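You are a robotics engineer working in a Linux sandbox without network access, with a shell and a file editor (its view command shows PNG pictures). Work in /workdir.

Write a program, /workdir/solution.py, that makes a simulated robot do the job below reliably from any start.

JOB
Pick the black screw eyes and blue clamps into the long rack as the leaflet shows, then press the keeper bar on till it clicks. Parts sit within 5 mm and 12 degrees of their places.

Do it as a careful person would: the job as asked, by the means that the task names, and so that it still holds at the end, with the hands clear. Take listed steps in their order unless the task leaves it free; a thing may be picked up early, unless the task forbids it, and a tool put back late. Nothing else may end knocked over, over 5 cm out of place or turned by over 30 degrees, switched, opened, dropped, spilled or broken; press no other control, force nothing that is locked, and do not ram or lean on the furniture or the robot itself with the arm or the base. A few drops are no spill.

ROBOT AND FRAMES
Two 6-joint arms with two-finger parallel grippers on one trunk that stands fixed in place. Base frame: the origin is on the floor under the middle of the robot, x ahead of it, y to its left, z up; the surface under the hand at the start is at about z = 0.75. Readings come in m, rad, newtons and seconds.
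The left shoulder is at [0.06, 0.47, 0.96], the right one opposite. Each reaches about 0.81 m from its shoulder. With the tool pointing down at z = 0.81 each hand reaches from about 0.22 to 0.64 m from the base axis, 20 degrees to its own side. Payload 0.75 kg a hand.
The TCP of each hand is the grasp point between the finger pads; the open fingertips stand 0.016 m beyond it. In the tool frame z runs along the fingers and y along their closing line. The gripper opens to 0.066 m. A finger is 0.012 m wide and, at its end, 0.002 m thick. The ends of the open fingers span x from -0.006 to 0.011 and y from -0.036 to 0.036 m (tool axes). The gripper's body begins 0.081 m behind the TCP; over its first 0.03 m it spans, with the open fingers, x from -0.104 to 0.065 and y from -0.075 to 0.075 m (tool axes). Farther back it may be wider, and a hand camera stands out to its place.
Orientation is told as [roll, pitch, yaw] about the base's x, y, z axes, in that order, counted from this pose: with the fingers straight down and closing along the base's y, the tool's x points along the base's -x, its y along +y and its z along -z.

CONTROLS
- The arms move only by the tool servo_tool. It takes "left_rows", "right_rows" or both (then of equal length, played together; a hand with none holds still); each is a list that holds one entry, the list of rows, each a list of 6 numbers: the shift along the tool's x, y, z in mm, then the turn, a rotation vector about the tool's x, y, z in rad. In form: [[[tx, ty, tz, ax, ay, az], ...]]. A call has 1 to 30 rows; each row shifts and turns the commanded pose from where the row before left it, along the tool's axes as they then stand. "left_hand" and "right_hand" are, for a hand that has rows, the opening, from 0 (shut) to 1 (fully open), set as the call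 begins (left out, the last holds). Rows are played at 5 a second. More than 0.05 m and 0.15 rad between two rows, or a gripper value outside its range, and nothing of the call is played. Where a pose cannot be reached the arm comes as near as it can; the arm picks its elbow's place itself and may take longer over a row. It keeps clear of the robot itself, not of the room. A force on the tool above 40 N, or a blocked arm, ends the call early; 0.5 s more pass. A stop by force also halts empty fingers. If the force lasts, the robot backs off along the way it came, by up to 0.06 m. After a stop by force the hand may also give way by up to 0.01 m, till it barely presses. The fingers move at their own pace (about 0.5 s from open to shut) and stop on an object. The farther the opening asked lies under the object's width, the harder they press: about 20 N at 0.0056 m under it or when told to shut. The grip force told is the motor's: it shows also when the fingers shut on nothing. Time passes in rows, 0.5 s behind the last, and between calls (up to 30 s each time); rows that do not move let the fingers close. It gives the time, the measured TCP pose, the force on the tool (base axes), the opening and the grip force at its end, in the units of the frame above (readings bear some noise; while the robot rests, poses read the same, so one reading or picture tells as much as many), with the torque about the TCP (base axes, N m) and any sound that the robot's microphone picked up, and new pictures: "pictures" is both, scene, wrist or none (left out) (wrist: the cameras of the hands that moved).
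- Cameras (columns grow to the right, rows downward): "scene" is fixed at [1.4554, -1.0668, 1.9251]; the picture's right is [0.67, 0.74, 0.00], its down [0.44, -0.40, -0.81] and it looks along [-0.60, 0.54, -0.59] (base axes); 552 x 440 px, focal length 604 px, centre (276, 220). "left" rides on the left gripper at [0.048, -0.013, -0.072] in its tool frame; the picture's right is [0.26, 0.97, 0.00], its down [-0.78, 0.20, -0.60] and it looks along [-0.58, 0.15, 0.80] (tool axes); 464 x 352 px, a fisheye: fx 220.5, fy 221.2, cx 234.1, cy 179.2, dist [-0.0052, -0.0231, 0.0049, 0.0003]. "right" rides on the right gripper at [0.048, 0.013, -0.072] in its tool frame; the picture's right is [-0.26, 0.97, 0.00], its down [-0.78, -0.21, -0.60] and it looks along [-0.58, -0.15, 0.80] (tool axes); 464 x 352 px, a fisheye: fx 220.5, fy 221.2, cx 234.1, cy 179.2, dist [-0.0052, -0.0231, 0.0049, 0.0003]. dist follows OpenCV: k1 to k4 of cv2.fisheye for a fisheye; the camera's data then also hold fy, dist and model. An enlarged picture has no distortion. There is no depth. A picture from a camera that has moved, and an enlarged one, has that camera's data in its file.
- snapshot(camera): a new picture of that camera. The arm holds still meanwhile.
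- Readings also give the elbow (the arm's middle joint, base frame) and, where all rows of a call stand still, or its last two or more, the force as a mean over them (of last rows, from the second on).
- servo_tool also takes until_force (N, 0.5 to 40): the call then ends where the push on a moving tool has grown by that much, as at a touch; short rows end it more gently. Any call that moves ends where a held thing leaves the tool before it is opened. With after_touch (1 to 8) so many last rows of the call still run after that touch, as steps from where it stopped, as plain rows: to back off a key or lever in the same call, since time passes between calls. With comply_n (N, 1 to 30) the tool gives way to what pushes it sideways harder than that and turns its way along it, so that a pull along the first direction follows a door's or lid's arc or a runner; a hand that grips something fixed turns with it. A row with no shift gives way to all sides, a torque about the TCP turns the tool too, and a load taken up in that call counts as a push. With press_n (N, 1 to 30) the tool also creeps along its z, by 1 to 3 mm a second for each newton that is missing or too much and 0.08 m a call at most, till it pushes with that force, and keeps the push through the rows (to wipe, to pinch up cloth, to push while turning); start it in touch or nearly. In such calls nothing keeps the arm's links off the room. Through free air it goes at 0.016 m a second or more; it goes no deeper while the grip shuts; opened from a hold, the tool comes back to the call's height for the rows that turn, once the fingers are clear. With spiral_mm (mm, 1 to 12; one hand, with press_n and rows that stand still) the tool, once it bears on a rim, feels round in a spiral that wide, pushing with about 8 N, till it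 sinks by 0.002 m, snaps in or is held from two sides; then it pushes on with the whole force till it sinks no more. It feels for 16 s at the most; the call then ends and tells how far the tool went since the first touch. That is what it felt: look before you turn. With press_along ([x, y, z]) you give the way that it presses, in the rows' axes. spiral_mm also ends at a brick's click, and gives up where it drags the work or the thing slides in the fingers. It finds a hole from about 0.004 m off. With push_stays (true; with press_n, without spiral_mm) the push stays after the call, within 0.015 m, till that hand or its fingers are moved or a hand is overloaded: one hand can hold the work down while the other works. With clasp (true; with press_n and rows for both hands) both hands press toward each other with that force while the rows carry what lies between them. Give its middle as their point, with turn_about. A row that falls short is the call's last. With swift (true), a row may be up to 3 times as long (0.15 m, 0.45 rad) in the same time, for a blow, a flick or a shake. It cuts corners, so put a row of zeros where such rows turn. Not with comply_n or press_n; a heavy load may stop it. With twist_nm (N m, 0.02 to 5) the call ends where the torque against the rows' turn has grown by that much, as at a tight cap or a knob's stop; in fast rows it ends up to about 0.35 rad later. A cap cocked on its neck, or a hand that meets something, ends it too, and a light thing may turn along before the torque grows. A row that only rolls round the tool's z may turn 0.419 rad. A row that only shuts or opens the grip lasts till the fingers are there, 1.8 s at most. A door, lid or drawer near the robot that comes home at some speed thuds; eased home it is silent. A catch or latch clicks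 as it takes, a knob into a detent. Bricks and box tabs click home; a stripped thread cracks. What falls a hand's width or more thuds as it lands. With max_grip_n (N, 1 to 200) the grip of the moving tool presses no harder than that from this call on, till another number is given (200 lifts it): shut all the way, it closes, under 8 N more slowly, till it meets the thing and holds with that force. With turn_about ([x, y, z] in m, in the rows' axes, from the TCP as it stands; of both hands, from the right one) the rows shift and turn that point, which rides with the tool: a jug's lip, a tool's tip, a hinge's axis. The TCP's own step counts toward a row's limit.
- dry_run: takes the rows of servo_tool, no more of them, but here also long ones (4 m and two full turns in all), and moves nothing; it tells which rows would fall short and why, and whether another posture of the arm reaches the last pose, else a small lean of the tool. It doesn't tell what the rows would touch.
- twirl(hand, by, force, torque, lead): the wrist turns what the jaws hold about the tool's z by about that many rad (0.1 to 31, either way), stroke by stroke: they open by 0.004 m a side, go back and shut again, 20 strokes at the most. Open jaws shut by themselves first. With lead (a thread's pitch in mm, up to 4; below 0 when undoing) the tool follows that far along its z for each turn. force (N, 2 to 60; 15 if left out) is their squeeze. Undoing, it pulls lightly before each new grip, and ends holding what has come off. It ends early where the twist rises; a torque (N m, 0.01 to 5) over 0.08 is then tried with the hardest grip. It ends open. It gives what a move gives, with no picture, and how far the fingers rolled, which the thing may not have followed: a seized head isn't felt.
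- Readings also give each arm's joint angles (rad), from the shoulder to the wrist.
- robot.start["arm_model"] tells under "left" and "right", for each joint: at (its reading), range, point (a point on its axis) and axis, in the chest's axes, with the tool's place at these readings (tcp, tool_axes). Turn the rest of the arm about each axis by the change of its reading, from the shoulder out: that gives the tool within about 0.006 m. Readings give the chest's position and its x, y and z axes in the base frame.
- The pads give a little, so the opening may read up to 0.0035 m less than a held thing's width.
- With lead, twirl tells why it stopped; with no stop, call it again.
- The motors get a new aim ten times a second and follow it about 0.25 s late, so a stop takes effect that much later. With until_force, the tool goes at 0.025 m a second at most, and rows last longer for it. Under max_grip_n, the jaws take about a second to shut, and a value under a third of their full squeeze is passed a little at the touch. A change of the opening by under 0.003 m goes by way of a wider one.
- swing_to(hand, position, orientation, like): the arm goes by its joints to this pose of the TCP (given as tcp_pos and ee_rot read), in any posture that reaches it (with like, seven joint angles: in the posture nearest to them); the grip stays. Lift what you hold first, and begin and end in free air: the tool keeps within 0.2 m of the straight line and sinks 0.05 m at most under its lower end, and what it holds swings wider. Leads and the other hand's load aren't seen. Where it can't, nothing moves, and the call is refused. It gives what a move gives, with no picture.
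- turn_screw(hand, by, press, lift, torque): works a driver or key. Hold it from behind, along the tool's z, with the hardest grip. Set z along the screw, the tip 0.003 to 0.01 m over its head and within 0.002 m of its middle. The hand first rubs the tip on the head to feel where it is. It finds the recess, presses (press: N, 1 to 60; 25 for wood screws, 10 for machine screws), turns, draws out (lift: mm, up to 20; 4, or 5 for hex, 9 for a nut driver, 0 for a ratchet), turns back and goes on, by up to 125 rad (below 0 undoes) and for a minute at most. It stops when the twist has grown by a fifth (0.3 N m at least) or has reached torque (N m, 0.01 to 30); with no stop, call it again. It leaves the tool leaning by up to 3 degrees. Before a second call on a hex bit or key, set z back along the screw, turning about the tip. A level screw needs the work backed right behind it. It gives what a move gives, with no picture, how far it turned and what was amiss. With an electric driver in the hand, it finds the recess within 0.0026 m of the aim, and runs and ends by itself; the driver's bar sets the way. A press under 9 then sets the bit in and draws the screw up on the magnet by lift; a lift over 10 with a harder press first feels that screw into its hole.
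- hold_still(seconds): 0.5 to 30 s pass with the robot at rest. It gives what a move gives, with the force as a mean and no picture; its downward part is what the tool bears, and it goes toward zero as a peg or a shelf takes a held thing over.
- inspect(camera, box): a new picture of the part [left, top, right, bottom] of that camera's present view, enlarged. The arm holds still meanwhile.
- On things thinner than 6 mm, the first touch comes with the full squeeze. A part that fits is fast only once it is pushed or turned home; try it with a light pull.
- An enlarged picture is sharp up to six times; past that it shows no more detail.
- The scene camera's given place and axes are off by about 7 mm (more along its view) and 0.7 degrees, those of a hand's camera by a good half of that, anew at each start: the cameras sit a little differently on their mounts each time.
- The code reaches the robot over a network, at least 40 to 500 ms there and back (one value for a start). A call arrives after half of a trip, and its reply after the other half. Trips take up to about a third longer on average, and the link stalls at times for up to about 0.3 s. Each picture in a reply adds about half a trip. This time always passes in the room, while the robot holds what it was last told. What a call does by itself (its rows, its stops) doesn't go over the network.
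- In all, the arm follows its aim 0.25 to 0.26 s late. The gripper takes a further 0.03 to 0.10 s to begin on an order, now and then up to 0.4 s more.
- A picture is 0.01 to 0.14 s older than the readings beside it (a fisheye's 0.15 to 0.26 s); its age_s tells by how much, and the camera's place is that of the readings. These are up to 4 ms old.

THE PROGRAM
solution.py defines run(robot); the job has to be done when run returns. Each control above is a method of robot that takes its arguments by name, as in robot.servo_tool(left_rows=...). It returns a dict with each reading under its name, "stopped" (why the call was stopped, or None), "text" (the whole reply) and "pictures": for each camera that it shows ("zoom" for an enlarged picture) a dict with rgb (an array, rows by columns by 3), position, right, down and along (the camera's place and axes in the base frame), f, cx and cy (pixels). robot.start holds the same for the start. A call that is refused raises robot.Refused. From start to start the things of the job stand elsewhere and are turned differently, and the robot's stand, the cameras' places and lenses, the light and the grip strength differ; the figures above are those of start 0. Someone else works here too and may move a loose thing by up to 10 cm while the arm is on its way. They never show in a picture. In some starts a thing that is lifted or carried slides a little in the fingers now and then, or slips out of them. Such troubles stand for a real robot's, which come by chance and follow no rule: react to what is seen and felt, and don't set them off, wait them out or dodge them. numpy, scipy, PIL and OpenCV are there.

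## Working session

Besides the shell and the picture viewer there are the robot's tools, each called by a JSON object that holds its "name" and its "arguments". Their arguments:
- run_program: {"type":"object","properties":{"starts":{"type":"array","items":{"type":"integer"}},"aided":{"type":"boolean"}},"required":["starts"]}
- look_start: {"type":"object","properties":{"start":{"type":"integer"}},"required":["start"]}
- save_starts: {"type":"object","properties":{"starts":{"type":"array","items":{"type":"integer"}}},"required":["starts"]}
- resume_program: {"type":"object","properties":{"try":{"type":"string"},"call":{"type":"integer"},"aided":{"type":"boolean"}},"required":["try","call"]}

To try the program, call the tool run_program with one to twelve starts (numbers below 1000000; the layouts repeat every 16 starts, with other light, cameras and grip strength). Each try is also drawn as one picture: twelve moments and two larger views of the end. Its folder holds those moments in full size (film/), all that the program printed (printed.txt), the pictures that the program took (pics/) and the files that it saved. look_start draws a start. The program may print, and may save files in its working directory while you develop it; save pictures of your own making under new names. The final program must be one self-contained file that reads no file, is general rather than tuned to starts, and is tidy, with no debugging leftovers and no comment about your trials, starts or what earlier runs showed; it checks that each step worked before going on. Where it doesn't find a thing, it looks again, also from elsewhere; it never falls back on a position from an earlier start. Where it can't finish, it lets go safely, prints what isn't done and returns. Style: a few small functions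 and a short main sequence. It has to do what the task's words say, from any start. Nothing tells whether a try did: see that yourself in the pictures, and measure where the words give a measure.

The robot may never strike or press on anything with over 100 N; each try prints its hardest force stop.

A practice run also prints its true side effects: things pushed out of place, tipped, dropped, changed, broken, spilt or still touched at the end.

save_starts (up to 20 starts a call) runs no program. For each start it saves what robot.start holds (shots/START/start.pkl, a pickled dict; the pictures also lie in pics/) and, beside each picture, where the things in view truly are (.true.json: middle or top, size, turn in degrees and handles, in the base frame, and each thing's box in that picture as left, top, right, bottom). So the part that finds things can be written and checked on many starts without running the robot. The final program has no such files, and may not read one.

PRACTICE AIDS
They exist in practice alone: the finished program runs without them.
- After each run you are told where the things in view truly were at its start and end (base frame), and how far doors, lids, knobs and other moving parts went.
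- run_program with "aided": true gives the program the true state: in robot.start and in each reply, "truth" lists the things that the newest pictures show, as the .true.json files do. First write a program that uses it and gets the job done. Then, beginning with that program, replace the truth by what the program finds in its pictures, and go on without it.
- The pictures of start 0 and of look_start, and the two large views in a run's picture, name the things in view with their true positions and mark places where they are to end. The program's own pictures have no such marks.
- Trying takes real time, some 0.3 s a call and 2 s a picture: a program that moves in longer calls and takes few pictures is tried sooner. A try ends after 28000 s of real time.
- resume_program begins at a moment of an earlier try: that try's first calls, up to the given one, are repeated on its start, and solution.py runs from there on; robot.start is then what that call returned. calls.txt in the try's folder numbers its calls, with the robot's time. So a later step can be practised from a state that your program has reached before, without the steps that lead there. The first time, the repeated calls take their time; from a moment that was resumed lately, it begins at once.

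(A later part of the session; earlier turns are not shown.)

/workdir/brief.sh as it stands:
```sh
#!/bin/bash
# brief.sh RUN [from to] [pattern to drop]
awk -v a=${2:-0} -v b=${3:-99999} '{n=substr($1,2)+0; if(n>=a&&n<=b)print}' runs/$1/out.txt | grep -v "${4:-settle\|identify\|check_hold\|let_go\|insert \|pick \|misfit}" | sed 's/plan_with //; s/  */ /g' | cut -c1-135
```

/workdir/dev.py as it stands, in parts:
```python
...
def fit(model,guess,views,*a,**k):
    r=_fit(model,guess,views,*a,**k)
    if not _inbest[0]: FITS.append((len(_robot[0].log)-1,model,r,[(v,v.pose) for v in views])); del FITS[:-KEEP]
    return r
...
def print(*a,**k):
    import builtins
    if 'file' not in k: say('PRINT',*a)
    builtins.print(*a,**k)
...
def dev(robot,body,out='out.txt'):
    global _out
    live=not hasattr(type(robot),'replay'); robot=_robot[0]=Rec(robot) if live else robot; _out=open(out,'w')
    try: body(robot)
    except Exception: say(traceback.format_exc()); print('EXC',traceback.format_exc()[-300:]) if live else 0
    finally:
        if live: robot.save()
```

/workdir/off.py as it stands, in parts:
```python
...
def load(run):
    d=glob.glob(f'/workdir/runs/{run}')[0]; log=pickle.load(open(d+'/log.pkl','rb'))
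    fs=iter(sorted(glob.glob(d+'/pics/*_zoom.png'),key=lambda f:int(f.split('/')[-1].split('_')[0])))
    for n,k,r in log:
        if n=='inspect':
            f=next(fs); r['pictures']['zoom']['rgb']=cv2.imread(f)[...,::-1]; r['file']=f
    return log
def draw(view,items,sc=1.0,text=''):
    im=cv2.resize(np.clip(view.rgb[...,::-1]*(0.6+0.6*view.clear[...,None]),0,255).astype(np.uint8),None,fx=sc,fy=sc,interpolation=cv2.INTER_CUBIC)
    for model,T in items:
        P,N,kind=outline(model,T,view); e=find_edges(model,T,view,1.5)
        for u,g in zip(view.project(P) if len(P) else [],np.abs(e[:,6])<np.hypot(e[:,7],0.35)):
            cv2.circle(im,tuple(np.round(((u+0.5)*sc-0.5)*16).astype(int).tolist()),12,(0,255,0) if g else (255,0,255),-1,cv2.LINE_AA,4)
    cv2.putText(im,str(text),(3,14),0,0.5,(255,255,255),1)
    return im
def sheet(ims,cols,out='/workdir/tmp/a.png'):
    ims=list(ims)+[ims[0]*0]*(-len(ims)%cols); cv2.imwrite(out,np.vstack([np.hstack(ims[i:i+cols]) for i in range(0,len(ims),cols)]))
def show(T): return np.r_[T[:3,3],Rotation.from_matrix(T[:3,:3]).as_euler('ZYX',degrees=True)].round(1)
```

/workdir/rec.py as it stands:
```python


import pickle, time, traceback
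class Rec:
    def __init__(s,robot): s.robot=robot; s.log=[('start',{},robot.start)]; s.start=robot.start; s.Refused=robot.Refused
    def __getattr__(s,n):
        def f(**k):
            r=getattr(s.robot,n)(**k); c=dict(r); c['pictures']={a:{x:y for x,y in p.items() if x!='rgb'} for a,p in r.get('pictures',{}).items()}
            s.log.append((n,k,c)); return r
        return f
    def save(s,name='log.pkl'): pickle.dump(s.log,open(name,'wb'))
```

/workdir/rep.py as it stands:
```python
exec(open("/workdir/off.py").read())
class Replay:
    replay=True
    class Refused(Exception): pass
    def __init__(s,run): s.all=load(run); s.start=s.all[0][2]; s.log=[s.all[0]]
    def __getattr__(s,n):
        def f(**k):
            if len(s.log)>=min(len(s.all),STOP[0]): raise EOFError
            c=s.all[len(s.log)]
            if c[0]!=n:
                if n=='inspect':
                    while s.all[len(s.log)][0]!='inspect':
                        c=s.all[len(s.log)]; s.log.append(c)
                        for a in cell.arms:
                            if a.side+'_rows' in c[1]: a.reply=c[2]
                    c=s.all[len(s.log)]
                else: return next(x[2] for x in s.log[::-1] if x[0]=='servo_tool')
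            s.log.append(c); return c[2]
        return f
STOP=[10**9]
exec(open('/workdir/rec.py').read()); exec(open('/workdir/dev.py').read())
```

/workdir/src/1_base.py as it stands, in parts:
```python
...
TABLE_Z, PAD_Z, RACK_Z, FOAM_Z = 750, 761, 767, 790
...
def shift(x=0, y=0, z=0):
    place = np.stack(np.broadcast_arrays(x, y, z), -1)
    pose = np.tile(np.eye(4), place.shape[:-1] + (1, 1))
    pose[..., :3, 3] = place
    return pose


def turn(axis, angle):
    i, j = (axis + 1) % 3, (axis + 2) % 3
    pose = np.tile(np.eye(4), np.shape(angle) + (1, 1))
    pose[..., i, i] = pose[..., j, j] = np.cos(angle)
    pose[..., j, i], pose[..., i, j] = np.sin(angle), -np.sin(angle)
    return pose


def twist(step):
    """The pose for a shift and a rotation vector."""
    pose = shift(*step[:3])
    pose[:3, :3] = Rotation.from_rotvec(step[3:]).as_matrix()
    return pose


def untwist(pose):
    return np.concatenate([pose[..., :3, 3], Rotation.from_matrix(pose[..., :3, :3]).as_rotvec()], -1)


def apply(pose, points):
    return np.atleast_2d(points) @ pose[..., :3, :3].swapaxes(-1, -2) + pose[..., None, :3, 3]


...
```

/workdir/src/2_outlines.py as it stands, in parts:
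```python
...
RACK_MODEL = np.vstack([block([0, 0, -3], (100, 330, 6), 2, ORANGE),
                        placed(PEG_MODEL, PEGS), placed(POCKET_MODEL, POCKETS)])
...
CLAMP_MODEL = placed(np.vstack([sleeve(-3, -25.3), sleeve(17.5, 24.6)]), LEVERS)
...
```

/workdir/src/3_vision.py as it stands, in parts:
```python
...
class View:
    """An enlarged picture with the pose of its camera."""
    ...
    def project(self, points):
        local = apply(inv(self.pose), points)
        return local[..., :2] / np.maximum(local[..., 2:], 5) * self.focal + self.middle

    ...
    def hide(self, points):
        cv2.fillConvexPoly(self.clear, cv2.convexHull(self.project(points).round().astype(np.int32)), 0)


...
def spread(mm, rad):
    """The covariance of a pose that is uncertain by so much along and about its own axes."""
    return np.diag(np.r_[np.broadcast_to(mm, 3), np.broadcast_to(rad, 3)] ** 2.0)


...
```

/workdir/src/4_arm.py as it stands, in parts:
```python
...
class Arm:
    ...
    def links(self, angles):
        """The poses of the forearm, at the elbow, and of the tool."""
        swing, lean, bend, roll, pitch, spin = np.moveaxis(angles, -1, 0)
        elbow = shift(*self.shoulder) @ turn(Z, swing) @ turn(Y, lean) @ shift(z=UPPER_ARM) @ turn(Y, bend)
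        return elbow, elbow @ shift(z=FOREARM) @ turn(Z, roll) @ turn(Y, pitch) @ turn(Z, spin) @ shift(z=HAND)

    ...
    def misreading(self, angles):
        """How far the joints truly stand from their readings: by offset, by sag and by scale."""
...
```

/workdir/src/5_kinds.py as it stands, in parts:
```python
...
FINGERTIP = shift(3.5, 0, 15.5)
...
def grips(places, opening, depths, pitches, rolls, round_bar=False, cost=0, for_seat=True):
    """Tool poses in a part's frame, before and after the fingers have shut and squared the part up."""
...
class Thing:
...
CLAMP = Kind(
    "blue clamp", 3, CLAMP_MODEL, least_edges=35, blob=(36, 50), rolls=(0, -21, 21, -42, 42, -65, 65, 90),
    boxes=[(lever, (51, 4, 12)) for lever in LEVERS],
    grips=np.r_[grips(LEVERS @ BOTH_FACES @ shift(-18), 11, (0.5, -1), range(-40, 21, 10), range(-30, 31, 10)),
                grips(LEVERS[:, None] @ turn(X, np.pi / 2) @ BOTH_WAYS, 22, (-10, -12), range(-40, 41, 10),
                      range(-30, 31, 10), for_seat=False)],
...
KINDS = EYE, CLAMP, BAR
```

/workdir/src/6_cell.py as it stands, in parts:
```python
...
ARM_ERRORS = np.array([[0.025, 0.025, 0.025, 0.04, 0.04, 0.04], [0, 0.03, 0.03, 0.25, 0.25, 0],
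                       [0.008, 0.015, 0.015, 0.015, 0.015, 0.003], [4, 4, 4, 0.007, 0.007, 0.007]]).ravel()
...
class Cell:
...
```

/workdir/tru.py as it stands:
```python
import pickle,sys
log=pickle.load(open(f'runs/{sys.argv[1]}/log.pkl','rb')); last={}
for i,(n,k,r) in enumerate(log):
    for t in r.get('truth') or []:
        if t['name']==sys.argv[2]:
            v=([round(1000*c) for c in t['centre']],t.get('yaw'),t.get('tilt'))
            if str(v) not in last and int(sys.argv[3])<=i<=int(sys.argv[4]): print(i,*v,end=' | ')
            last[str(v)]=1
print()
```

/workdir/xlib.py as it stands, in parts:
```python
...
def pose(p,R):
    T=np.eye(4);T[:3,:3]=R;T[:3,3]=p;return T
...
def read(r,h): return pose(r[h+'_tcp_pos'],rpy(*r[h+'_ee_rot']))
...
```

View /workdir/tmp/a.png

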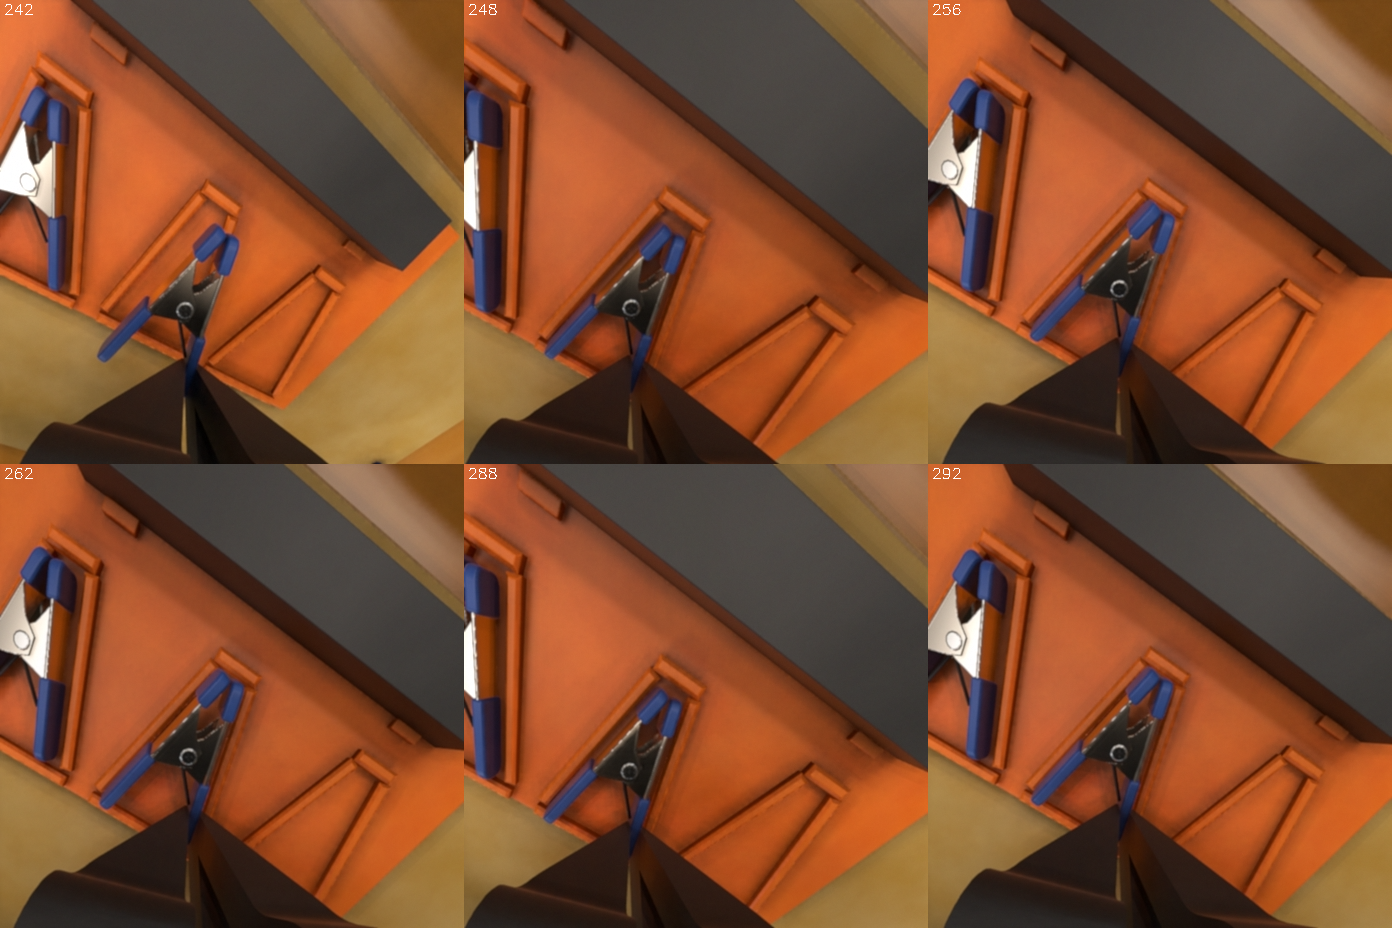

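```bash
cd /workdir && cat > an19.py <<'EOF'
exec(open('rep.py').read())
run_name=sys.argv[1]; STOP[0]=int(sys.argv[2])
VIEWS={}
_look=Cell.look
def look(self,arm,points,margin):
    v=_look(self,arm,points,margin); VIEWS[len(_robot[0].log)-1]=dict(pose=v.pose.copy(),clear=v.clear.astype(bool),tool=arm.tool,rack=self.rack,shows=v.shows_rack,side=arm.side,width=arm.width,hold=arm.hold,things=[(t.kind.name,t.pose.copy(),t is arm.load) for t in self.things],state=self.state.copy(),cov=self.covariance.copy(),furn=dict(self.furniture),angles=arm.angles); return v
Cell.look=look
dev(Replay(run_name),_run,'tmp/rep.txt')
pickle.dump(VIEWS,open(f'tmp/views_{run_name}.pkl','wb'))
EOF
export OMP_NUM_THREADS=1; (time python an19.py 019_start8 700) 2>&1 | tail -4 & (python an19.py 019_start3 700; python an19.py 019_start1 900) ; wait; ls -la tmp/views*; tail -5 tmp/rep.txt
```

```text
real	1m4.156s
user	1m2.969s
sys	0m0.765s
Setback: a black screw eye is no longer where it was.
Setback: a blue clamp is no longer where it was.
Setback: a blue clamp is no longer where it was.
Setback: a blue clamp is no longer where it was.
Setback: a blue clamp is no longer where it was.
Setback: a blue clamp is no longer where it was.
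Setback: the right arm was stopped: out of reach.
Setback: the right arm was stopped: out of reach.
Setback: no loose blue clamp is in sight.
Setback: no loose blue clamp is in sight.
Setback: no loose blue clamp is in sight.
Setback: no loose blue clamp is in sight.
Setback: no loose blue clamp is in sight.
Setback: no loose blue clamp is in sight.
Not done: 1 x blue clamp, 1 x keeper bar.
-rw-r--r-- 1 agent agent 49776686 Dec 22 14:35 tmp/views_019_start1.pkl
-rw-r--r-- 1 agent agent 65057334 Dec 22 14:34 tmp/views_019_start3.pkl
-rw-r--r-- 1 agent agent 56724035 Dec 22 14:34 tmp/views_019_start8.pkl
[575]  identify clamp [ 476.7 -126.7  764. ] ok fit<456.0 -130.4 771.5|0.8 2.8 -2.4> n83 s0.84 
[575]  find_furniture leaflet<441.1 -532.5 752.0|2.2 0.0 0.0> pad<432.9 14.7 741.0|-1.5 0.0 0.0> foam<787.3 -164.5 760.0|0.2 0.0 0.0> 
[575] PRINT Setback: no loose blue clamp is in sight.
[575] empty_hands
[576] PRINT Not done: 1 x blue clamp, 1 x keeper bar.
```

```bash
cd /workdir && cat > vw.py <<'EOF'
exec(open('/workdir/off.py').read())
_c={}
def getview(run,call):
    if run not in _c: _c[run]=load(run),pickle.load(open(f'/workdir/tmp/views_{run}.pkl','rb'))
    log,V=_c[run]; d=V[call]; v=View(log[call][2]['pictures']['zoom'],d['pose']); v.clear=d['clear'].astype(np.float32); v.d=d; v.shows_rack=d['shows']; v.truth=log[call][2].get('truth'); return v
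def calls(run):
    if run not in _c: _c[run]=load(run),pickle.load(open(f'/workdir/tmp/views_{run}.pkl','rb'))
    return sorted(_c[run][1])
def crop(view,items,centre,half,out=460,text=''):
    u=view.project(centre)[0]; s=half*view.focal/apply(inv(view.pose),centre)[0,2]; sc=out/2/s
    im=draw(view,items,sc); u=((u+.5)*sc).astype(int); im=cv2.copyMakeBorder(im,out,out,out,out,0)[u[1]+out//2:u[1]+out//2+out,u[0]+out//2:u[0]+out//2+out].copy()
    cv2.putText(im,str(text),(3,14),0,0.5,(255,255,255),1); return im
EOF
cat > an20.py <<'EOF'
exec(open('vw.py').read())
r='019_start8'; print([c for c in calls(r) if 195<c<270])
vs=[getview(r,c) for c in (230,232,235)]
g=shift(306.5,187.1,767)@turn(Z,np.radians(33.6))
f=fit(CLAMP_MODEL,g,vs,spread([3,3,.01],[1e-4,1e-4,.05]),4); print(show(f.pose),f.matched,f.share)
ims=[crop(v,[(CLAMP_MODEL,f.pose)],f.pose[:3,3],33) for v in vs]
v=getview(r,238-3)
hold=inv(CLAMP.grips[np.argmin([norm((g@FINGERTIP)[:3,3]-[-17.4,-13.1,-.5])+c for g,c in zip(CLAMP.grips['tool'],CLAMP.grips['cost'])])]['shut'])
for c in (240,242,248):
    v=getview(r,c); T=v.d['tool']@hold
    f=fit(CLAMP_MODEL,T,[v],spread([3,1,1],[1e-4,1e-4,.01]),4); print(c,show(inv(T)@f.pose),f.matched,f.share)
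    ims.append(crop(v,[(CLAMP_MODEL,f.pose)],f.pose[:3,3],33,text=c))
sheet(ims,3)
EOF
python an20.py
```

```text
[196, 198, 200, 202, 205, 212, 214, 219, 222, 226, 228, 230, 232, 235, 240, 242, 248, 256, 262, 266, 268]
[306.3 186.8 767.   33.6   0.    0. ] 141.0 0.5340909090909091
240 [ 0.7 -0.   0.7 -0.3 -0.   0. ] 48.5 0.7238805970149254
242 [-0.6 -0.7 -0.  -0.5  0.  -0. ] 34.5 0.4928571428571429
248 [ 0.2 -0.6  0.1 -0.4 -0.  -0. ] 31.0 0.4492753623188406
```

View /workdir/tmp/a.png

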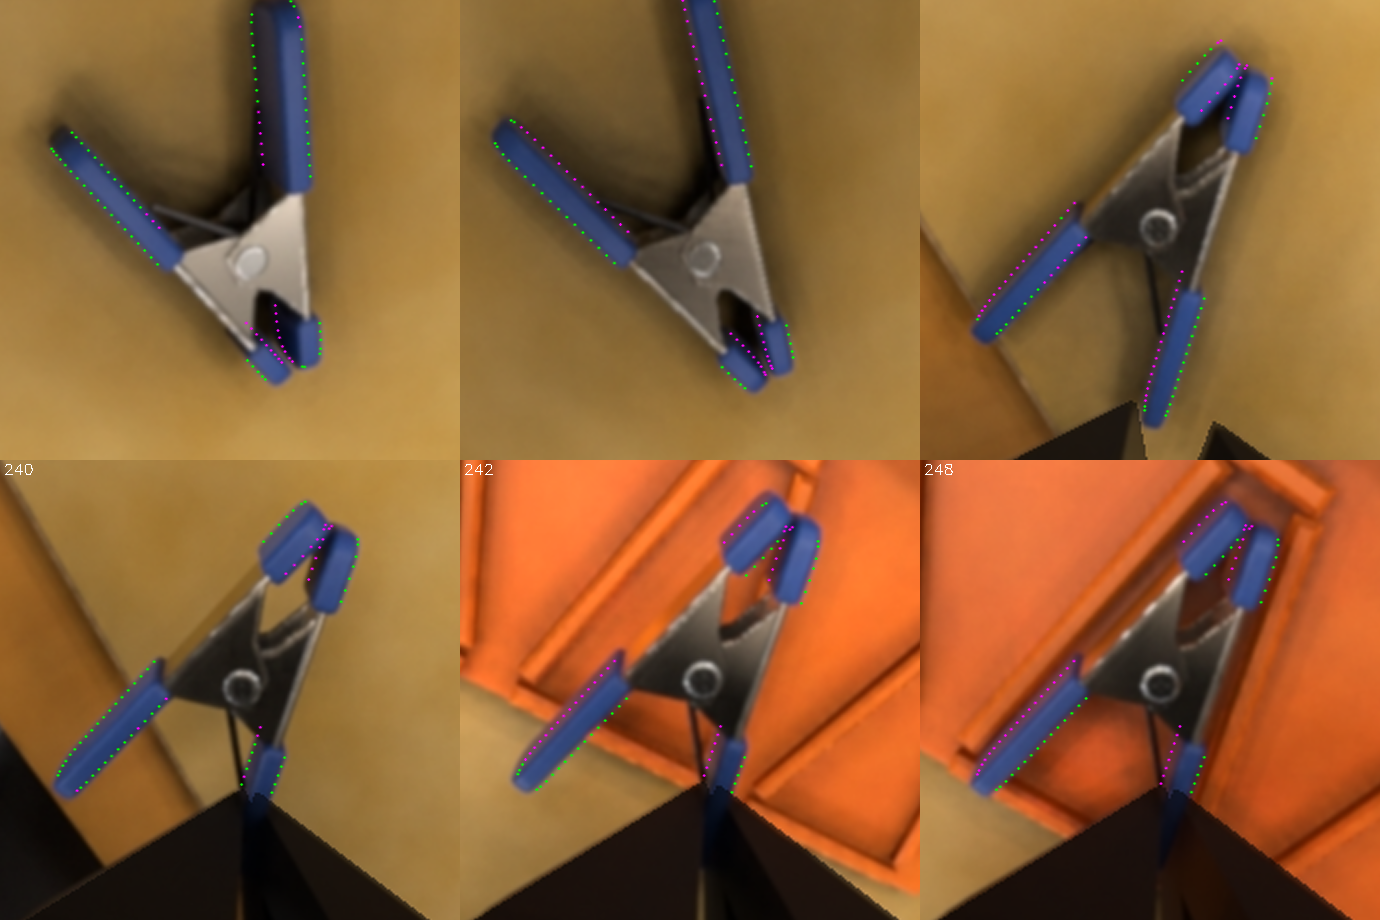

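```bash
cd /workdir && ./brief.sh 019_start8 310 700 | head -70; echo; ./brief.sh 019_start1 150 420 | head -60
```

```text
[318] transfer FAILED the blue clamp does not go into its seat
[318] PRINT Setback: the blue clamp does not go into its seat.
[318] empty_hands
[319] set_down L <393.7 88.6 790.3|-167.3 4.4 -9.1>
[327] learn L 15 True n333 s0.63 [-0.4 -5.4 0.4]
[327] find_rack <430.5 179.2 767.0|0.4 0.0 0.0>n194 s0.39 
[327] survey
[350] find_furniture leaflet<373.3 -382.7 752.0|-2.1 0.0 0.0> pad<383.1 181.3 741.0|-0.1 0.0 0.0> foam<728.6 1.7 760.0|0.1 0.0 0.0> 
[350] transfer clamp<349.8 -81.3 768.3|-2.0 1.3 1.9>
[354] examine R seated=False <-82.3 -259.4 -0.7|-2.1 1.5 3.0> 
[354] plan 3.4 L grip<-17.4 13.1 0.3|-12.9 -9.8 -10.2> to<414.6 46.6 773.0|0.6 0.0 0.0> 
[354] plan 2.3 R grip<-17.4 -13.0 0.3|16.5 -9.8 -10.2> to<414.6 46.6 773.0|0.6 0.0 0.0> 
[365] plan 0.6 R grip<-17.4 -13.0 0.3|16.5 -9.8 -10.2> to<414.6 46.6 773.0|0.6 0.0 0.0> 
[369] transfer FAILED the right arm was stopped: stopped in row 6 (right hand): the force on the tool passed its limit at 40 N (the rea
[369] PRINT Setback: the right arm was stopped: stopped in row 6 (right hand): the force on the tool passed its limit at 40 N (the read
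[369] empty_hands
[370] set_down R <326.7 -97.4 781.0|-165.5 9.2 6.9>
[381] learn L 15 True n341 s0.65 [-0.3 -4.6 0.2]
[381] find_rack <430.2 176.4 767.0|0.3 0.0 0.0>n200 s0.36 
[381] survey
[412] find_furniture leaflet<372.9 -384.0 752.0|-2.1 0.0 0.0> pad<383.1 179.6 741.0|-0.2 0.0 0.0> foam<728.6 -0.2 760.0|0.1 0.0 0.0> 
[412] transfer clamp<414.7 102.9 775.2|-1.3 0.5 9.3>
[418] examine L seated=False <-17.6 -73.1 11.4|-1.5 -2.0 11.0> 
[418] plan 1.4 L grip<-17.4 13.0 -0.5|-14.7 0.0 -10.0> to<414.4 99.9 773.0|0.4 0.0 0.0> 
[418] plan 4.1 R grip<-17.4 -13.1 0.4|14.7 -10.0 -0.0> to<414.8 45.9 773.0|0.4 0.0 0.0> 
[427] plan 0.4 L grip<-17.4 13.0 -0.5|-14.7 0.0 -10.0> to<414.4 100.1 773.0|0.4 0.0 0.0> 
[445] examine L seated=True <-16.5 -75.1 7.4|-1.1 1.1 -0.5> 
[445] transfer clamp<352.1 -82.6 768.1|-0.9 0.7 1.3>
[451] examine R seated=False <-79.2 -258.4 1.4|-1.2 1.2 2.4> 
[451] plan 2.2 L grip<-17.4 13.1 0.3|-12.9 -9.8 -10.2> to<414.6 46.2 773.0|0.5 0.0 0.0> 
[451] plan 2.3 R grip<-17.4 -13.0 0.3|16.5 -9.8 -10.2> to<414.6 46.2 773.0|0.5 0.0 0.0> 
[459] examine L seated=False <-80.7 -258.6 1.0|-1.5 2.8 3.4> 
[459] plan 2.1 L grip<-17.4 13.1 0.3|-12.9 -9.8 -10.2> to<414.6 46.2 773.0|0.5 0.0 0.0> 
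[467] plan 0.3 L grip<-17.4 13.1 0.3|-12.9 -9.8 -10.2> to<414.6 46.2 773.0|0.5 0.0 0.0> 
[505] examine L seated=False <-16.2 -129.2 9.0|-2.0 -3.1 6.1> 
[505] transfer clamp<415.9 46.7 776.0|-1.5 -3.1 6.1>
[509] examine L seated=False <-16.7 -129.2 10.5|-2.2 -5.5 8.0> 
[509] plan 0.3 L grip<-17.4 -13.1 -0.5|14.7 0.0 -0.0> to<414.6 45.9 773.0|0.5 0.0 0.0> 
[509] plan 1.6 R grip<-17.4 -13.1 0.4|14.7 -10.0 -0.0> to<414.6 45.9 773.0|0.5 0.0 0.0> 
[518] plan 0.0 L grip<-17.4 -13.1 -0.5|14.7 0.0 -0.0> to<414.4 47.5 773.0|0.5 0.0 0.0> 
[529] transfer FAILED the left arm was stopped: stopped in row 2 (left hand): the force on the tool passed its limit at 40 N (the readi
[529] PRINT Setback: the left arm was stopped: stopped in row 2 (left hand): the force on the tool passed its limit at 40 N (the readin
[529] empty_hands
[530] set_down L <393.5 31.1 788.6|-166.7 7.1 -5.4>
[540] learn L 15 False n310 s0.60 [0. 0. 0.]
[543] learn L 21 False n304 s0.61 [0. 0. 0.]
[546] learn L 25 False n284 s0.55 [0. 0. 0.]
[549] learn L 29 False n284 s0.57 [0. 0. 0.]
[552] find_rack <432.4 177.3 767.0|0.6 0.0 0.0>n197 s0.37 cpu5
[552] survey
[574] find_furniture leaflet<372.8 -383.9 752.0|-2.3 0.0 0.0> pad<383.0 179.3 741.0|-0.1 0.0 0.0> foam<728.4 -0.6 760.0|0.0 0.0 0.0> 
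[574] transfer clamp<417.8 47.4 771.6|0.6 2.5 2.5>
[580] examine L seated=False <-16.8 -129.2 11.3|0.2 -5.7 5.2> 
[580] plan 0.2 L grip<-17.4 -13.1 -0.5|14.7 0.0 -0.0> to<417.4 47.1 773.0|0.9 0.0 0.0> 
[580] plan 3.0 R grip<-17.4 -13.1 0.4|14.7 -10.0 -0.0> to<417.4 47.1 773.0|0.9 0.0 0.0> 
[592] plan 4.5 L grip<-17.4 -13.1 -0.5|14.7 0.0 -0.0> to<304.5 -62.7 766.9|-150.0 0.0 0.0> 
[592] set_down L <313.3 -39.4 779.1|43.5 -8.8 -9.9>
[606] examine L seated=False <-134.1 -234.6 1.9|-141.5 -4.0 -2.7> 
[606] transfer clamp<302.5 -58.9 768.9|-140.6 -4.0 -2.7>
[610] examine L seated=False <-134.0 -234.8 1.9|-141.6 -4.1 -2.5> 
[610] plan 0.1 L grip<-17.4 -13.1 -0.5|14.7 0.0 -0.0> to<417.5 47.6 773.0|0.9 0.0 0.0> 
[610] plan 1.2 R grip<-17.4 -13.1 0.4|14.7 -10.0 -0.0> to<417.5 47.6 773.0|0.9 0.0 0.0> 
[619] plan 0.3 L grip<-17.4 -13.1 -0.5|14.7 0.0 -0.0> to<417.5 47.6 773.0|0.9 0.0 0.0> 
[625] transfer FAILED the left arm was stopped: stopped in row 3 (left hand): the force on the tool passed its limit at 40 N (the readi
[625] PRINT Setback: the left arm was stopped: stopped in row 3 (left hand): the force on the tool passed its limit at 40 N (the readin
[625] empty_hands
[626] set_down L <311.0 -34.0 783.0|54.5 3.3 3.2>
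[637] learn L 15 True n352 s0.69 [-0.5 -3.6 0.2]
[637] find_rack <433.2 179.3 767.0|0.6 0.0 0.0>n352 s0.69 
[637] survey

[155] examine L seated=True <26.5 134.1 12.8|-0.6 2.4 1.4> 
[155] transfer clamp<322.9 -156.8 768.3|141.8 -0.0 -1.7>
[160] examine R seated=False <-150.8 -175.9 3.4|143.4 -1.4 -2.7> 
[160] plan 20.7 L grip<-17.3 -13.6 1.0|25.0 17.2 31.6> to<357.6 -71.1 766.9|90.0 0.0 0.0> 
[160] plan 0.0 R grip<-17.4 -13.1 -0.5|14.7 0.0 -0.0> to<459.7 -61.7 773.0|-1.6 0.0 0.0> 
[168] plan 0.1 R grip<-17.4 -13.1 -0.5|14.7 0.0 -0.0> to<461.2 -7.7 773.0|-1.6 0.0 0.0> 
[171] learn R 3 True n117 s0.81 [ 1.2 -0.4 2.8]
[176] transfer FAILED the right arm was stopped: out of reach
[176] PRINT Setback: the right arm was stopped: out of reach.
[176] empty_hands
[177] set_down R <349.4 -161.2 785.3|-23.5 0.8 2.2>
[196] learn L 15 True n486 s0.89 [-3.1 -0.6 0.4]
[196] find_rack <479.4 14.4 767.0|-1.6 0.0 0.0>n485 s0.88 
[196] survey
[216] find_furniture leaflet<439.8 -533.2 752.0|2.1 0.0 0.0> pad<432.5 14.3 741.0|-1.5 0.0 0.0> foam<786.6 -165.0 760.0|0.2 0.0 0.0> 
[216] transfer clamp<435.5 -217.8 767.6|-64.8 3.8 39.5>
[220] examine R seated=False <-38.3 -232.9 0.5|-65.2 3.6 -2.7> 
[220] plan inf 
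[220] plan 1.3 R grip<-17.4 -13.1 0.4|14.7 -10.0 -0.0> to<462.8 -6.9 773.0|-1.4 0.0 0.0> 
[238] plan 3.4 R grip<-17.4 -13.1 0.4|14.7 -10.0 -0.0> to<461.5 -60.9 773.0|-1.4 0.0 0.0> 
[304] examine R seated=True <-16.6 -76.8 7.4|-0.4 1.8 4.7> 
[304] transfer clamp<357.1 1.1 765.7|68.4 23.1 -17.3>
[310] examine L seated=False <-121.3 -15.2 -0.5|73.0 2.5 3.1> 
[310] plan 0.8 L grip<-17.4 13.1 0.4|-14.7 -10.0 -0.0> to<461.0 -8.2 773.0|-1.5 0.0 0.0> 
[310] plan 0.0 R grip<-17.4 -13.1 -0.5|14.7 0.0 -0.0> to<458.1 -116.2 773.0|-1.5 0.0 0.0> 
[316] examine R seated=False <-121.1 -16.4 0.0|73.4 0.3 2.9> 
[316] plan 0.0 R grip<-17.4 -13.1 -0.5|14.7 0.0 -0.0> to<457.6 -116.2 773.0|-1.6 0.0 0.0> 
[338] plan 1.8 R grip<-17.4 -13.1 -0.5|14.7 0.0 -0.0> to<460.5 -8.2 773.0|-1.6 0.0 0.0> 
[349] transfer FAILED the right arm was stopped: out of reach
[349] PRINT Setback: the right arm was stopped: out of reach.
[349] empty_hands
[350] set_down R <363.8 -24.1 781.8|-93.3 0.2 -2.2>
[362] learn L 15 True n468 s0.70 [-3.5 0.1 0.7]
[362] find_rack <472.0 0.3 767.0|-0.8 0.0 0.0>n468 s0.70 
[362] survey
[386] find_furniture leaflet<440.6 -532.2 752.0|2.2 0.0 0.0> pad<432.2 16.1 741.0|-1.3 0.0 0.0> foam<787.2 -162.1 760.0|0.5 0.0 0.0> 
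[386] transfer eye<498.0 39.2 773.8|-2.9 0.5 -2.4>
[392] examine L seated=True <25.8 41.2 11.5|-2.0 -0.2 3.2> 
[392] transfer eye<503.2 136.7 772.3|-2.7 -2.9 3.3>
[396] examine L seated=True <27.3 135.1 13.0|-0.6 3.2 4.1> 
[396] transfer eye<498.6 89.9 777.9|-1.2 0.7 -2.1>
[400] examine L seated=True <26.7 89.8 11.7|0.2 -0.4 3.2> 
[400] transfer clamp<358.4 9.7 766.7|73.2 -2.1 3.6>
[404] examine L seated=False <-112.2 9.2 -1.7|73.4 3.1 3.3> 
[404] plan 0.7 L grip<-17.4 13.1 0.4|-14.7 -10.0 -0.0> to<452.8 -22.2 773.0|-0.6 0.0 0.0> 
[404] plan 0.1 R grip<-17.4 -13.1 -0.5|14.7 0.0 -0.0> to<452.8 -22.2 773.0|-0.6 0.0 0.0> 
[410] examine R seated=False <-112.6 7.7 -1.4|73.6 2.2 3.5> 
[410] plan 0.1 R grip<-17.4 -13.1 -0.5|14.7 0.0 -0.0> to<451.6 -22.5 773.0|-0.6 0.0 0.0> 
[418] plan 0.6 R grip<-17.4 -13.1 -0.5|14.7 0.0 -0.0> to<450.4 -130.5 773.0|-0.6 0.0 0.0> 
```

```bash
cd /workdir && ./brief.sh 019_start3 0 520 "settle\|check_hold\|let_go\|insert \|pick \|misfit\|identify.* ok \|learn\|find_f" | head -90
```

```text
[8] find_rack <395.9 130.2 767.0|2.2 0.0 0.0>n217 s0.36 
[21] calibrate R
[33] calibrate L
[46] survey
[55] identify eye [435.8 7.7 764. ] NO fit<433.0 -3.4 765.3|-98.8 2.7 -33.7> n19 s0.15 
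[56] identify eye [434.1 104.6 764. ] NO fit<439.1 95.3 769.3|92.4 -5.4 73.0> n45 s0.50 
[69] identify bar [ 190.1 -237.4 764. ] NO fit<168.9 -216.8 764.1|90.5 0.1 4.7> n66 s0.48 
[70] identify eye [ 190.1 -238.1 764. ] NO fit<185.3 -233.9 766.6|-90.6 -1.0 34.6> n28 s0.23 
[71] identify eye [ 253.8 -346.3 764. ] NO fit<264.7 -342.6 767.7|-105.3 -6.8 -1.5> n16 s0.13 
[72] identify eye [ 259.7 -271.9 764. ] NO fit<244.2 -287.2 769.1|108.4 -0.7 -38.7> n14 s0.11 
[73] identify eye [437.9 115. 764. ] NO fit<442.4 109.3 769.0|94.0 -5.2 59.0> n45 s0.49 
[76] identify eye [433.5 76.5 764. ] NO fit<440.0 36.2 768.8|-88.1 4.9 -73.2> n42 s0.49 
[77] identify eye [ 573.8 -437.7 764. ] NO fit<541.1 -444.3 763.6|125.7 -3.9 -61.4> n24 s0.22 
[77] transfer eye<219.5 -2.3 757.7|-128.9 16.1 8.3>
[83] examine L seated=False <-175.0 -130.5 -10.9|-128.4 16.2 6.4> 
[83] plan 3.1 L grip<-35.0 -0.2 -1.0|3.3 -19.7 -9.6> to<418.0 171.8 777.8|0.6 0.0 0.0> 
[83] plan 6.3 R grip<-35.0 -0.1 -0.8|1.6 -9.9 -9.1> to<309.6 39.6 763.8|0.0 0.0 0.0> 
[94] plan 10.1 L grip<-35.0 -0.2 -1.0|3.3 -19.7 -9.6> to<262.9 -92.9 772.0|-120.0 0.0 40.0> 
[94] set_down L <280.2 -54.0 783.6|52.2 12.9 -23.7>
[103] examine L seated=False <-126.3 -225.1 -1.8|-118.6 0.4 0.1> 
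[103] transfer eye<267.1 -95.1 765.2|-118.1 0.4 0.1>
[109] examine R seated=False <-126.0 -225.3 -4.3|-118.2 2.6 3.7> 
[109] plan 0.1 L grip<-35.0 0.0 -2.7|0.0 0.0 -0.0> to<417.1 172.3 777.8|0.5 0.0 0.0> 
[109] plan 4.1 R grip<-35.0 0.0 -2.7|0.0 0.0 -0.0> to<262.9 -92.9 763.8|-120.0 0.0 0.0> 
[115] identify eye [274.1 -82.5 763.4] NO fit<266.9 -94.9 766.0|-117.6 7.6 2.7> n112 s0.45 
[115] examine FAILED a black screw eye is no longer where it was
[115] transfer FAILED a black screw eye is no longer where it was
[115] PRINT Setback: a black screw eye is no longer where it was.
[115] empty_hands
[118] find_rack <392.9 131.1 767.0|0.6 0.0 0.0>n582 s0.92 
[118] survey
[127] identify eye [437.1 91.1 764. ] NO fit<439.9 98.9 767.7|92.7 -3.9 69.3> n38 s0.32 
[139] identify eye [ 260. -294.1 764. ] NO fit<252.7 -339.7 767.5|-95.4 -4.8 -38.3> n14 s0.12 
[140] identify eye [439.1 108.5 764. ] NO fit<443.5 112.1 769.2|94.3 -5.2 57.1> n44 s0.48 
[143] identify eye [ 266.6 -241.6 764. ] NO fit<268.6 -281.2 764.4|-78.8 -2.9 48.1> n19 s0.16 
[143] transfer eye<325.8 339.5 767.1|6.2 -2.3 -1.1>
[148] examine L seated=False <-63.6 211.1 -2.1|6.5 -2.1 -2.8> 
[148] plan 1.6 L grip<-35.0 0.0 -2.7|0.0 0.0 -0.0> to<418.1 172.7 777.8|0.5 0.0 0.0> 
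[148] plan inf 
[160] plan 0.1 L grip<-35.0 0.0 -2.7|0.0 0.0 -0.0> to<418.0 172.4 777.8|0.4 0.0 0.0> 
[172] examine L seated=True <26.0 40.0 11.6|-1.0 -0.1 -1.2> 
[172] transfer eye<268.2 -95.9 763.5|-119.3 -0.2 1.5>
[177] examine R seated=False <-127.1 -226.1 -4.3|-118.5 2.6 2.2> 
[177] plan 0.0 L grip<-35.0 0.0 -2.7|0.0 0.0 -0.0> to<417.4 220.0 777.8|0.5 0.0 0.0> 
[177] plan 4.0 R grip<-35.0 0.0 -2.7|0.0 0.0 -0.0> to<263.3 -91.9 763.8|-120.0 0.0 0.0> 
[183] examine L seated=False <-125.4 -224.6 -4.4|-118.8 1.4 10.1> 
[183] plan 1.0 L grip<-35.0 -0.4 -2.7|0.0 0.0 -9.0> to<416.9 219.0 777.8|0.6 0.0 0.0> 
[191] plan 0.1 L grip<-35.0 -0.4 -2.7|0.0 0.0 -9.0> to<416.9 219.0 777.8|0.6 0.0 0.0> 
[216] examine L seated=True <26.4 87.1 12.0|-1.1 0.7 -1.9> 
[216] transfer eye<312.3 459.5 757.4|-130.3 0.1 -2.8>
[220] examine L seated=False <-75.8 329.3 -12.4|-130.8 3.1 -8.8> 
[220] plan 0.3 L grip<-35.0 0.0 -2.7|0.0 0.0 -0.0> to<416.7 266.1 777.8|0.6 0.0 0.0> 
[220] plan inf 
[228] plan 8.5 L grip<-35.0 0.0 -2.7|0.0 0.0 -0.0> to<295.5 -63.8 763.8|-90.0 0.0 0.0> 
[228] set_down L <298.6 -26.1 777.1|86.2 -5.0 11.5>
[245] examine L seated=False <-98.3 -193.8 0.4|-90.9 1.7 -5.1> 
[245] transfer eye<295.7 -63.0 767.4|-90.4 1.7 -5.1>
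[249] examine L seated=False <-98.1 -193.8 -6.9|-91.9 -0.1 8.7> 
[249] plan 10.0 L grip<-35.0 -0.1 -0.7|0.0 0.0 -9.0> to<418.0 266.6 777.8|0.5 0.0 0.0> 
[249] plan 14.0 R grip<-35.0 -0.1 -0.7|0.0 0.0 -9.0> to<263.3 -91.9 763.8|-120.0 0.0 0.0> 
[260] plan 0.1 L grip<-35.0 -0.1 -0.7|0.0 0.0 -9.0> to<417.8 266.8 777.8|0.5 0.0 0.0> 
[278] examine L seated=True <25.4 134.6 11.5|-2.1 -0.3 6.5> 
[278] transfer clamp<215.9 110.0 769.1|76.0 9.1 -79.3>
[282] identify clamp [214.9 106.1 769.7] NO fit<211.5 110.1 764.7|73.4 5.3 88.1> n72 s0.40 
[282] examine FAILED a blue clamp is no longer where it was
[282] transfer FAILED a blue clamp is no longer where it was
[282] PRINT Setback: a blue clamp is no longer where it was.
[282] empty_hands
[285] find_rack <393.1 130.6 767.0|0.6 0.0 0.0>n485 s0.88 
[285] survey
[292] identify eye [435.4 13.4 764. ] NO fit<432.9 -3.2 765.6|-99.0 3.0 -29.7> n21 s0.17 
[303] identify bar [ 190.3 -242.2 764. ] NO fit<170.1 -219.3 763.9|-89.6 0.5 -3.5> n66 s0.48 
[305] identify eye [ 190.3 -242.8 764. ] NO fit<186.6 -289.4 766.0|-89.7 0.3 -45.9> n28 s0.23 
[306] identify eye [ 263.9 -261.3 764. ] NO fit<264.8 -301.1 766.1|-86.8 -3.9 -26.8> n12 s0.10 
[307] identify eye [ 341. -103.2 764. ] NO fit<318.7 -131.8 759.7|-132.8 7.7 -78.1> n39 s0.42 
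[308] identify eye [439.1 111.2 764. ] NO fit<445.9 108.2 765.3|90.4 0.2 58.5> n45 s0.51 
[311] identify eye [ 571.5 -435.9 764. ] NO fit<547.3 -412.3 764.0|131.5 -0.1 -40.0> n17 s0.14 
[311] transfer clamp<240.8 174.8 764.2|169.2 0.4 -5.0>
[316] examine L seated=False <-150.5 46.5 -3.4|168.6 1.9 1.5> 
[316] plan 0.2 L grip<-17.4 13.1 -0.5|-14.7 0.0 -0.0> to<375.9 108.9 773.0|0.5 0.0 0.0> 
[316] plan 6.8 R grip<-17.4 13.2 0.3|-11.2 -9.4 -20.3> to<376.8 0.9 773.0|0.5 0.0 0.0> 
[324] plan 2.7 L grip<-17.4 13.1 -0.5|-14.7 0.0 -0.0> to<376.7 1.1 773.0|0.4 0.0 0.0> 
[338] examine L seated=False <-9.2 -127.3 -6.8|-1.0 -2.0 9.2> 
[338] transfer clamp<215.8 109.8 768.8|75.9 9.2 -79.9>
[342] identify clamp [214.8 105.9 769.5] NO fit<212.6 110.3 764.7|73.6 3.6 88.3> n74 s0.40 
[342] examine FAILED a blue clamp is no longer where it was
[342] transfer FAILED a blue clamp is no longer where it was
[342] PRINT Setback: a blue clamp is no longer where it was.
[342] empty_hands
[345] find_rack <393.5 132.0 767.0|0.5 0.0 0.0>n456 s0.81 
```

```bash
cd /workdir && for r in 8 3 1; do python tru.py 019_start$r "peg rack" 0 900; done; cat > an21.py <<'EOF'
exec(open('vw.py').read())
r=sys.argv[1]; out=[]
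cs=calls(r); log=_c[r][0]
class R: start=log[0][2]
arms={s:Arm(R,s,np.zeros((4,6))) for s in('left','right')}
hist={s:[arms[s].angles] for s in arms}; H={}; rk=None
for i,(n,k,rep) in enumerate(log):
    for s in arms:
        if s+'_rows' in k: arms[s].reply=rep; hist[s].append(arms[s].angles)
    for t in rep.get('truth') or []:
        if t['name']=='peg rack': rk=(*t['centre'][:2],t['yaw'])
    H[i]={s:np.array(hist[s]) for s in arms},rk
for c in cs:
    v=getview(r,c)
    if not v.d['shows']: continue
    for n,T,held in v.d['things']:
        for h in Thing([k for k in KINDS if k.name==n][0],T).hulls: v.hide(h)
    f=fit(RACK_MODEL,v.d['rack'],[v],spread(6,0.03),4)
    out.append(dict(call=c,side=v.d['side'],angles=v.d['angles'],meas=inv(v.pose)@f.pose,cov=f.covariance,n=f.matched,share=f.share,hist=H[c][0][v.d['side']],rk=H[c][1],state=v.d['state'],held=v.d['hold'] is not None,age=log[c][2]['pictures']['zoom'].get('age_s')))
pickle.dump((log[0][2],out),open(f'tmp/meas_{r}.pkl','wb')); print(r,len(out))
EOF
export OMP_NUM_THREADS=1; python an21.py 019_start8 & python an21.py 019_start3; python an21.py 019_start1; wait
```

```text
0 [438, 180, 789] -90.0 0 | 223 [438, 181, 789] -90.0 0 | 263 [439, 175, 789] -89.0 0 | 516 [439, 176, 789] -89.0 0 | 517 [439, 177, 789] -90.0 0 | 527 [440, 177, 789] -89.0 0 | 529 [441, 176, 789] -89.0 0 | 623 [441, 177, 789] -89.0 0 | 625 [441, 178, 789] -89.0 0 | 704 [436, 187, 789] -90.0 0 | 705 [435, 188, 789] -90.0 0 | 707 [434, 188, 789] -91.0 0 | 
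0 [388, 130, 789] -90.0 0 | 528 [389, 131, 789] -90.0 0 | 529 [387, 127, 789] -90.0 0 | 535 [387, 128, 789] -90.0 0 | 613 [388, 125, 789] -90.0 0 | 
0 [481, 14, 789] -91.0 0 | 177 [480, 14, 789] -91.0 0 | 282 [480, 13, 789] -92.0 0 | 342 [472, -1, 789] -91.0 0 | 
019_start8 162
019_start3 192
019_start1 175
```

```bash
cd /workdir && cat > an22.py <<'EOF'
exec(open('off.py').read())
from scipy.optimize import least_squares
def setup(r,upto):
    start,M=pickle.load(open(f'tmp/meas_{r}.pkl','rb'))
    class R: pass
    R.start=start
    M=[m for m in M if m['call']<upto and m['share']>0.6 and m['n']>80]
    return {s:Arm(R,s,np.zeros((4,6))) for s in('left','right')},M
def signs(h,w=0.002):
    s=np.zeros(6)
    for d in np.diff(h,axis=0): s=np.clip(s+d/w,-1,1)
    return s
def solve(r,upto,extra,sig,verbose=False):
    arms,M=setup(r,upto); ne=len(sig)
    Q=np.array([m['angles'] for m in M]); side=np.array([m['side']=='right' for m in M]); meas=np.array([m['meas'] for m in M])
    W=np.array([np.linalg.cholesky(inv(m['cov']+spread(.25,.001))).T for m in M]); E=np.array([extra(m) for m in M]) # (n,6,ne)
    def err(p):
        rack=shift(*p[:2],RACK_Z)@turn(Z,p[2]); e=np.zeros((len(M),6))
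        for k,s in enumerate(arms):
            a=arms[s]; x=p[3+k*(24+ne):3+(k+1)*(24+ne)]; a.errors=x[:24].reshape(4,6); i=side==k
            cam=a.links(Q[i]+a.misreading(Q[i])+E[i]@x[24:])[1]@a.mount@twist(a.errors[3])
            e[i]=untwist(inv(rack)@cam@meas[i])
        return e
    S=np.maximum(np.r_[100,100,1,ARM_ERRORS,sig,ARM_ERRORS,sig],1e-6); p0=np.zeros(len(S)); p0[:3]=M[-1]['state'][:3]
    f=lambda u:np.r_[np.einsum('nij,nj->ni',W,err(p0+u*S)).ravel(),u]
    o=least_squares(f,np.zeros(len(S)),loss='soft_l1',f_scale=2); p=p0+o.x*S; e=err(p)
    if verbose:
        for m,x,w in zip(M,e,W): print(m['call'],m['side'][0],int(m['n']),x[:3].round(1),(1000*x[3:]).round(0),'chi %.1f'%norm(w@x),m['held'],m['age'])
    return o.cost/len(M),np.sqrt(np.median(e**2,0))*1.48*[1,1,1,1000,1000,1000],p,len(M)
if __name__=='__main__':
  for r,upto in(('019_start3',520),('019_start8',260),('019_start1',170)):
    for name,extra,sig in(('base',lambda m:np.zeros((6,0)),[]),('backlash',lambda m:np.diag(signs(m['hist'])),[.005]*6),
        ('harm1',lambda m:np.hstack([np.diag(np.sin(m['angles'])),np.diag(np.cos(m['angles']))]),[.02]*12),
        ('harm2',lambda m:np.hstack([np.diag(np.sin(2*m['angles'])),np.diag(np.cos(2*m['angles']))]),[.01]*12),
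        ('held',lambda m:np.eye(6)*m['held'],[.005]*6),('time',lambda m:np.eye(6)*m['call']/300,[.01]*6)):
        c,rms,p,n=solve(r,upto,extra,sig); print(r,n,name,'%.2f'%c,rms,p[:2].round(1),(1000*p[27:27+len(sig)]).round(0))
EOF
OMP_NUM_THREADS=1 python an22.py
```

```text
019_start3 125 base 4.80 [0.38 0.42 0.87 5.02 7.13 2.33] [392.1 130.2] []
019_start3 125 backlash 4.54 [0.4  0.37 0.83 4.82 7.2  2.05] [391.7 130.1] [-0.  0. -0. -0. -0. -0.]
019_start3 125 harm1 4.76 [0.37 0.41 0.95 5.29 7.15 2.32] [392.2 130. ] [-2. -2. -2. -0. -3. -0.  2.  3.  6.  3. -5. -0.]
019_start3 125 harm2 4.71 [0.38 0.42 0.96 5.26 6.93 2.21] [392.5 130.2] [-0.  0.  1. -1. -3. -0.  4.  0.  0.  3. -0. -1.]
019_start3 125 held 4.69 [0.37 0.39 0.86 4.99 7.05 2.27] [392.3 130.4] [ 1.  0.  1. -3. -1.  1.]
019_start3 125 time 4.63 [0.39 0.4  0.88 5.49 7.1  2.34] [392.  130.1] [-1.  1. -2.  1.  2. -1.]
019_start8 60 base 4.83 [ 0.27  0.39  0.71  5.15 10.83  1.82] [431.6 182.1] []
019_start8 60 backlash 4.71 [ 0.31  0.43  0.71  5.86 10.88  1.73] [431.3 181.9] [-0.  0.  0. -0. -0.  0.]
019_start8 60 harm1 4.33 [0.31 0.32 0.66 5.39 9.14 1.5 ] [431.8 182.4] [ -8. -15.   4.  -2.   6.   1.  13.   6.   3. -12.  12.  -0.]
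019_start8 60 harm2 4.17 [0.27 0.37 0.63 5.26 8.87 1.41] [431.8 182.6] [ -3.  -4.   1.   1.   9.   0.   3.   5.  -1. -13.   2.   0.]
019_start8 60 held 4.57 [ 0.36  0.43  0.73  5.39 10.14  1.85] [432.  181.5] [-1.  3. -2.  3. -1. -2.]
019_start8 60 time 4.50 [ 0.33  0.37  0.72  4.94 10.29  1.54] [431.8 181.9] [-2.  2. -0.  4. -5. -6.]
019_start1 49 base 2.94 [0.32 0.23 0.59 3.03 5.86 1.33] [478.5  13.7] []
019_start1 49 backlash 2.58 [0.24 0.23 0.63 2.8  5.36 0.94] [478.2  13.2] [ 0.  0. -0. -0. -1.  0.]
019_start1 49 harm1 2.79 [0.33 0.23 0.63 2.89 6.   0.89] [478.2  13.4] [-15.  -5.   5.   1.  -0.   3.  13.  -1.   4.   2.  -2.   0.]
019_start1 49 harm2 2.74 [0.29 0.22 0.65 2.85 5.35 0.71] [477.7  12.6] [-10.  -2.   2.   2.  -6.   1.   0.   1.  -1.  -4.  -1.   0.]
019_start1 49 held 2.83 [0.3  0.28 0.57 3.14 5.74 1.08] [478.5  13.8] [ 1.  0. -0. -0.  0. -2.]
019_start1 49 time 2.58 [0.27 0.23 0.68 3.1  5.75 1.15] [478.8  13.7] [ 3. -3.  3. -0. -7. -1.]
```

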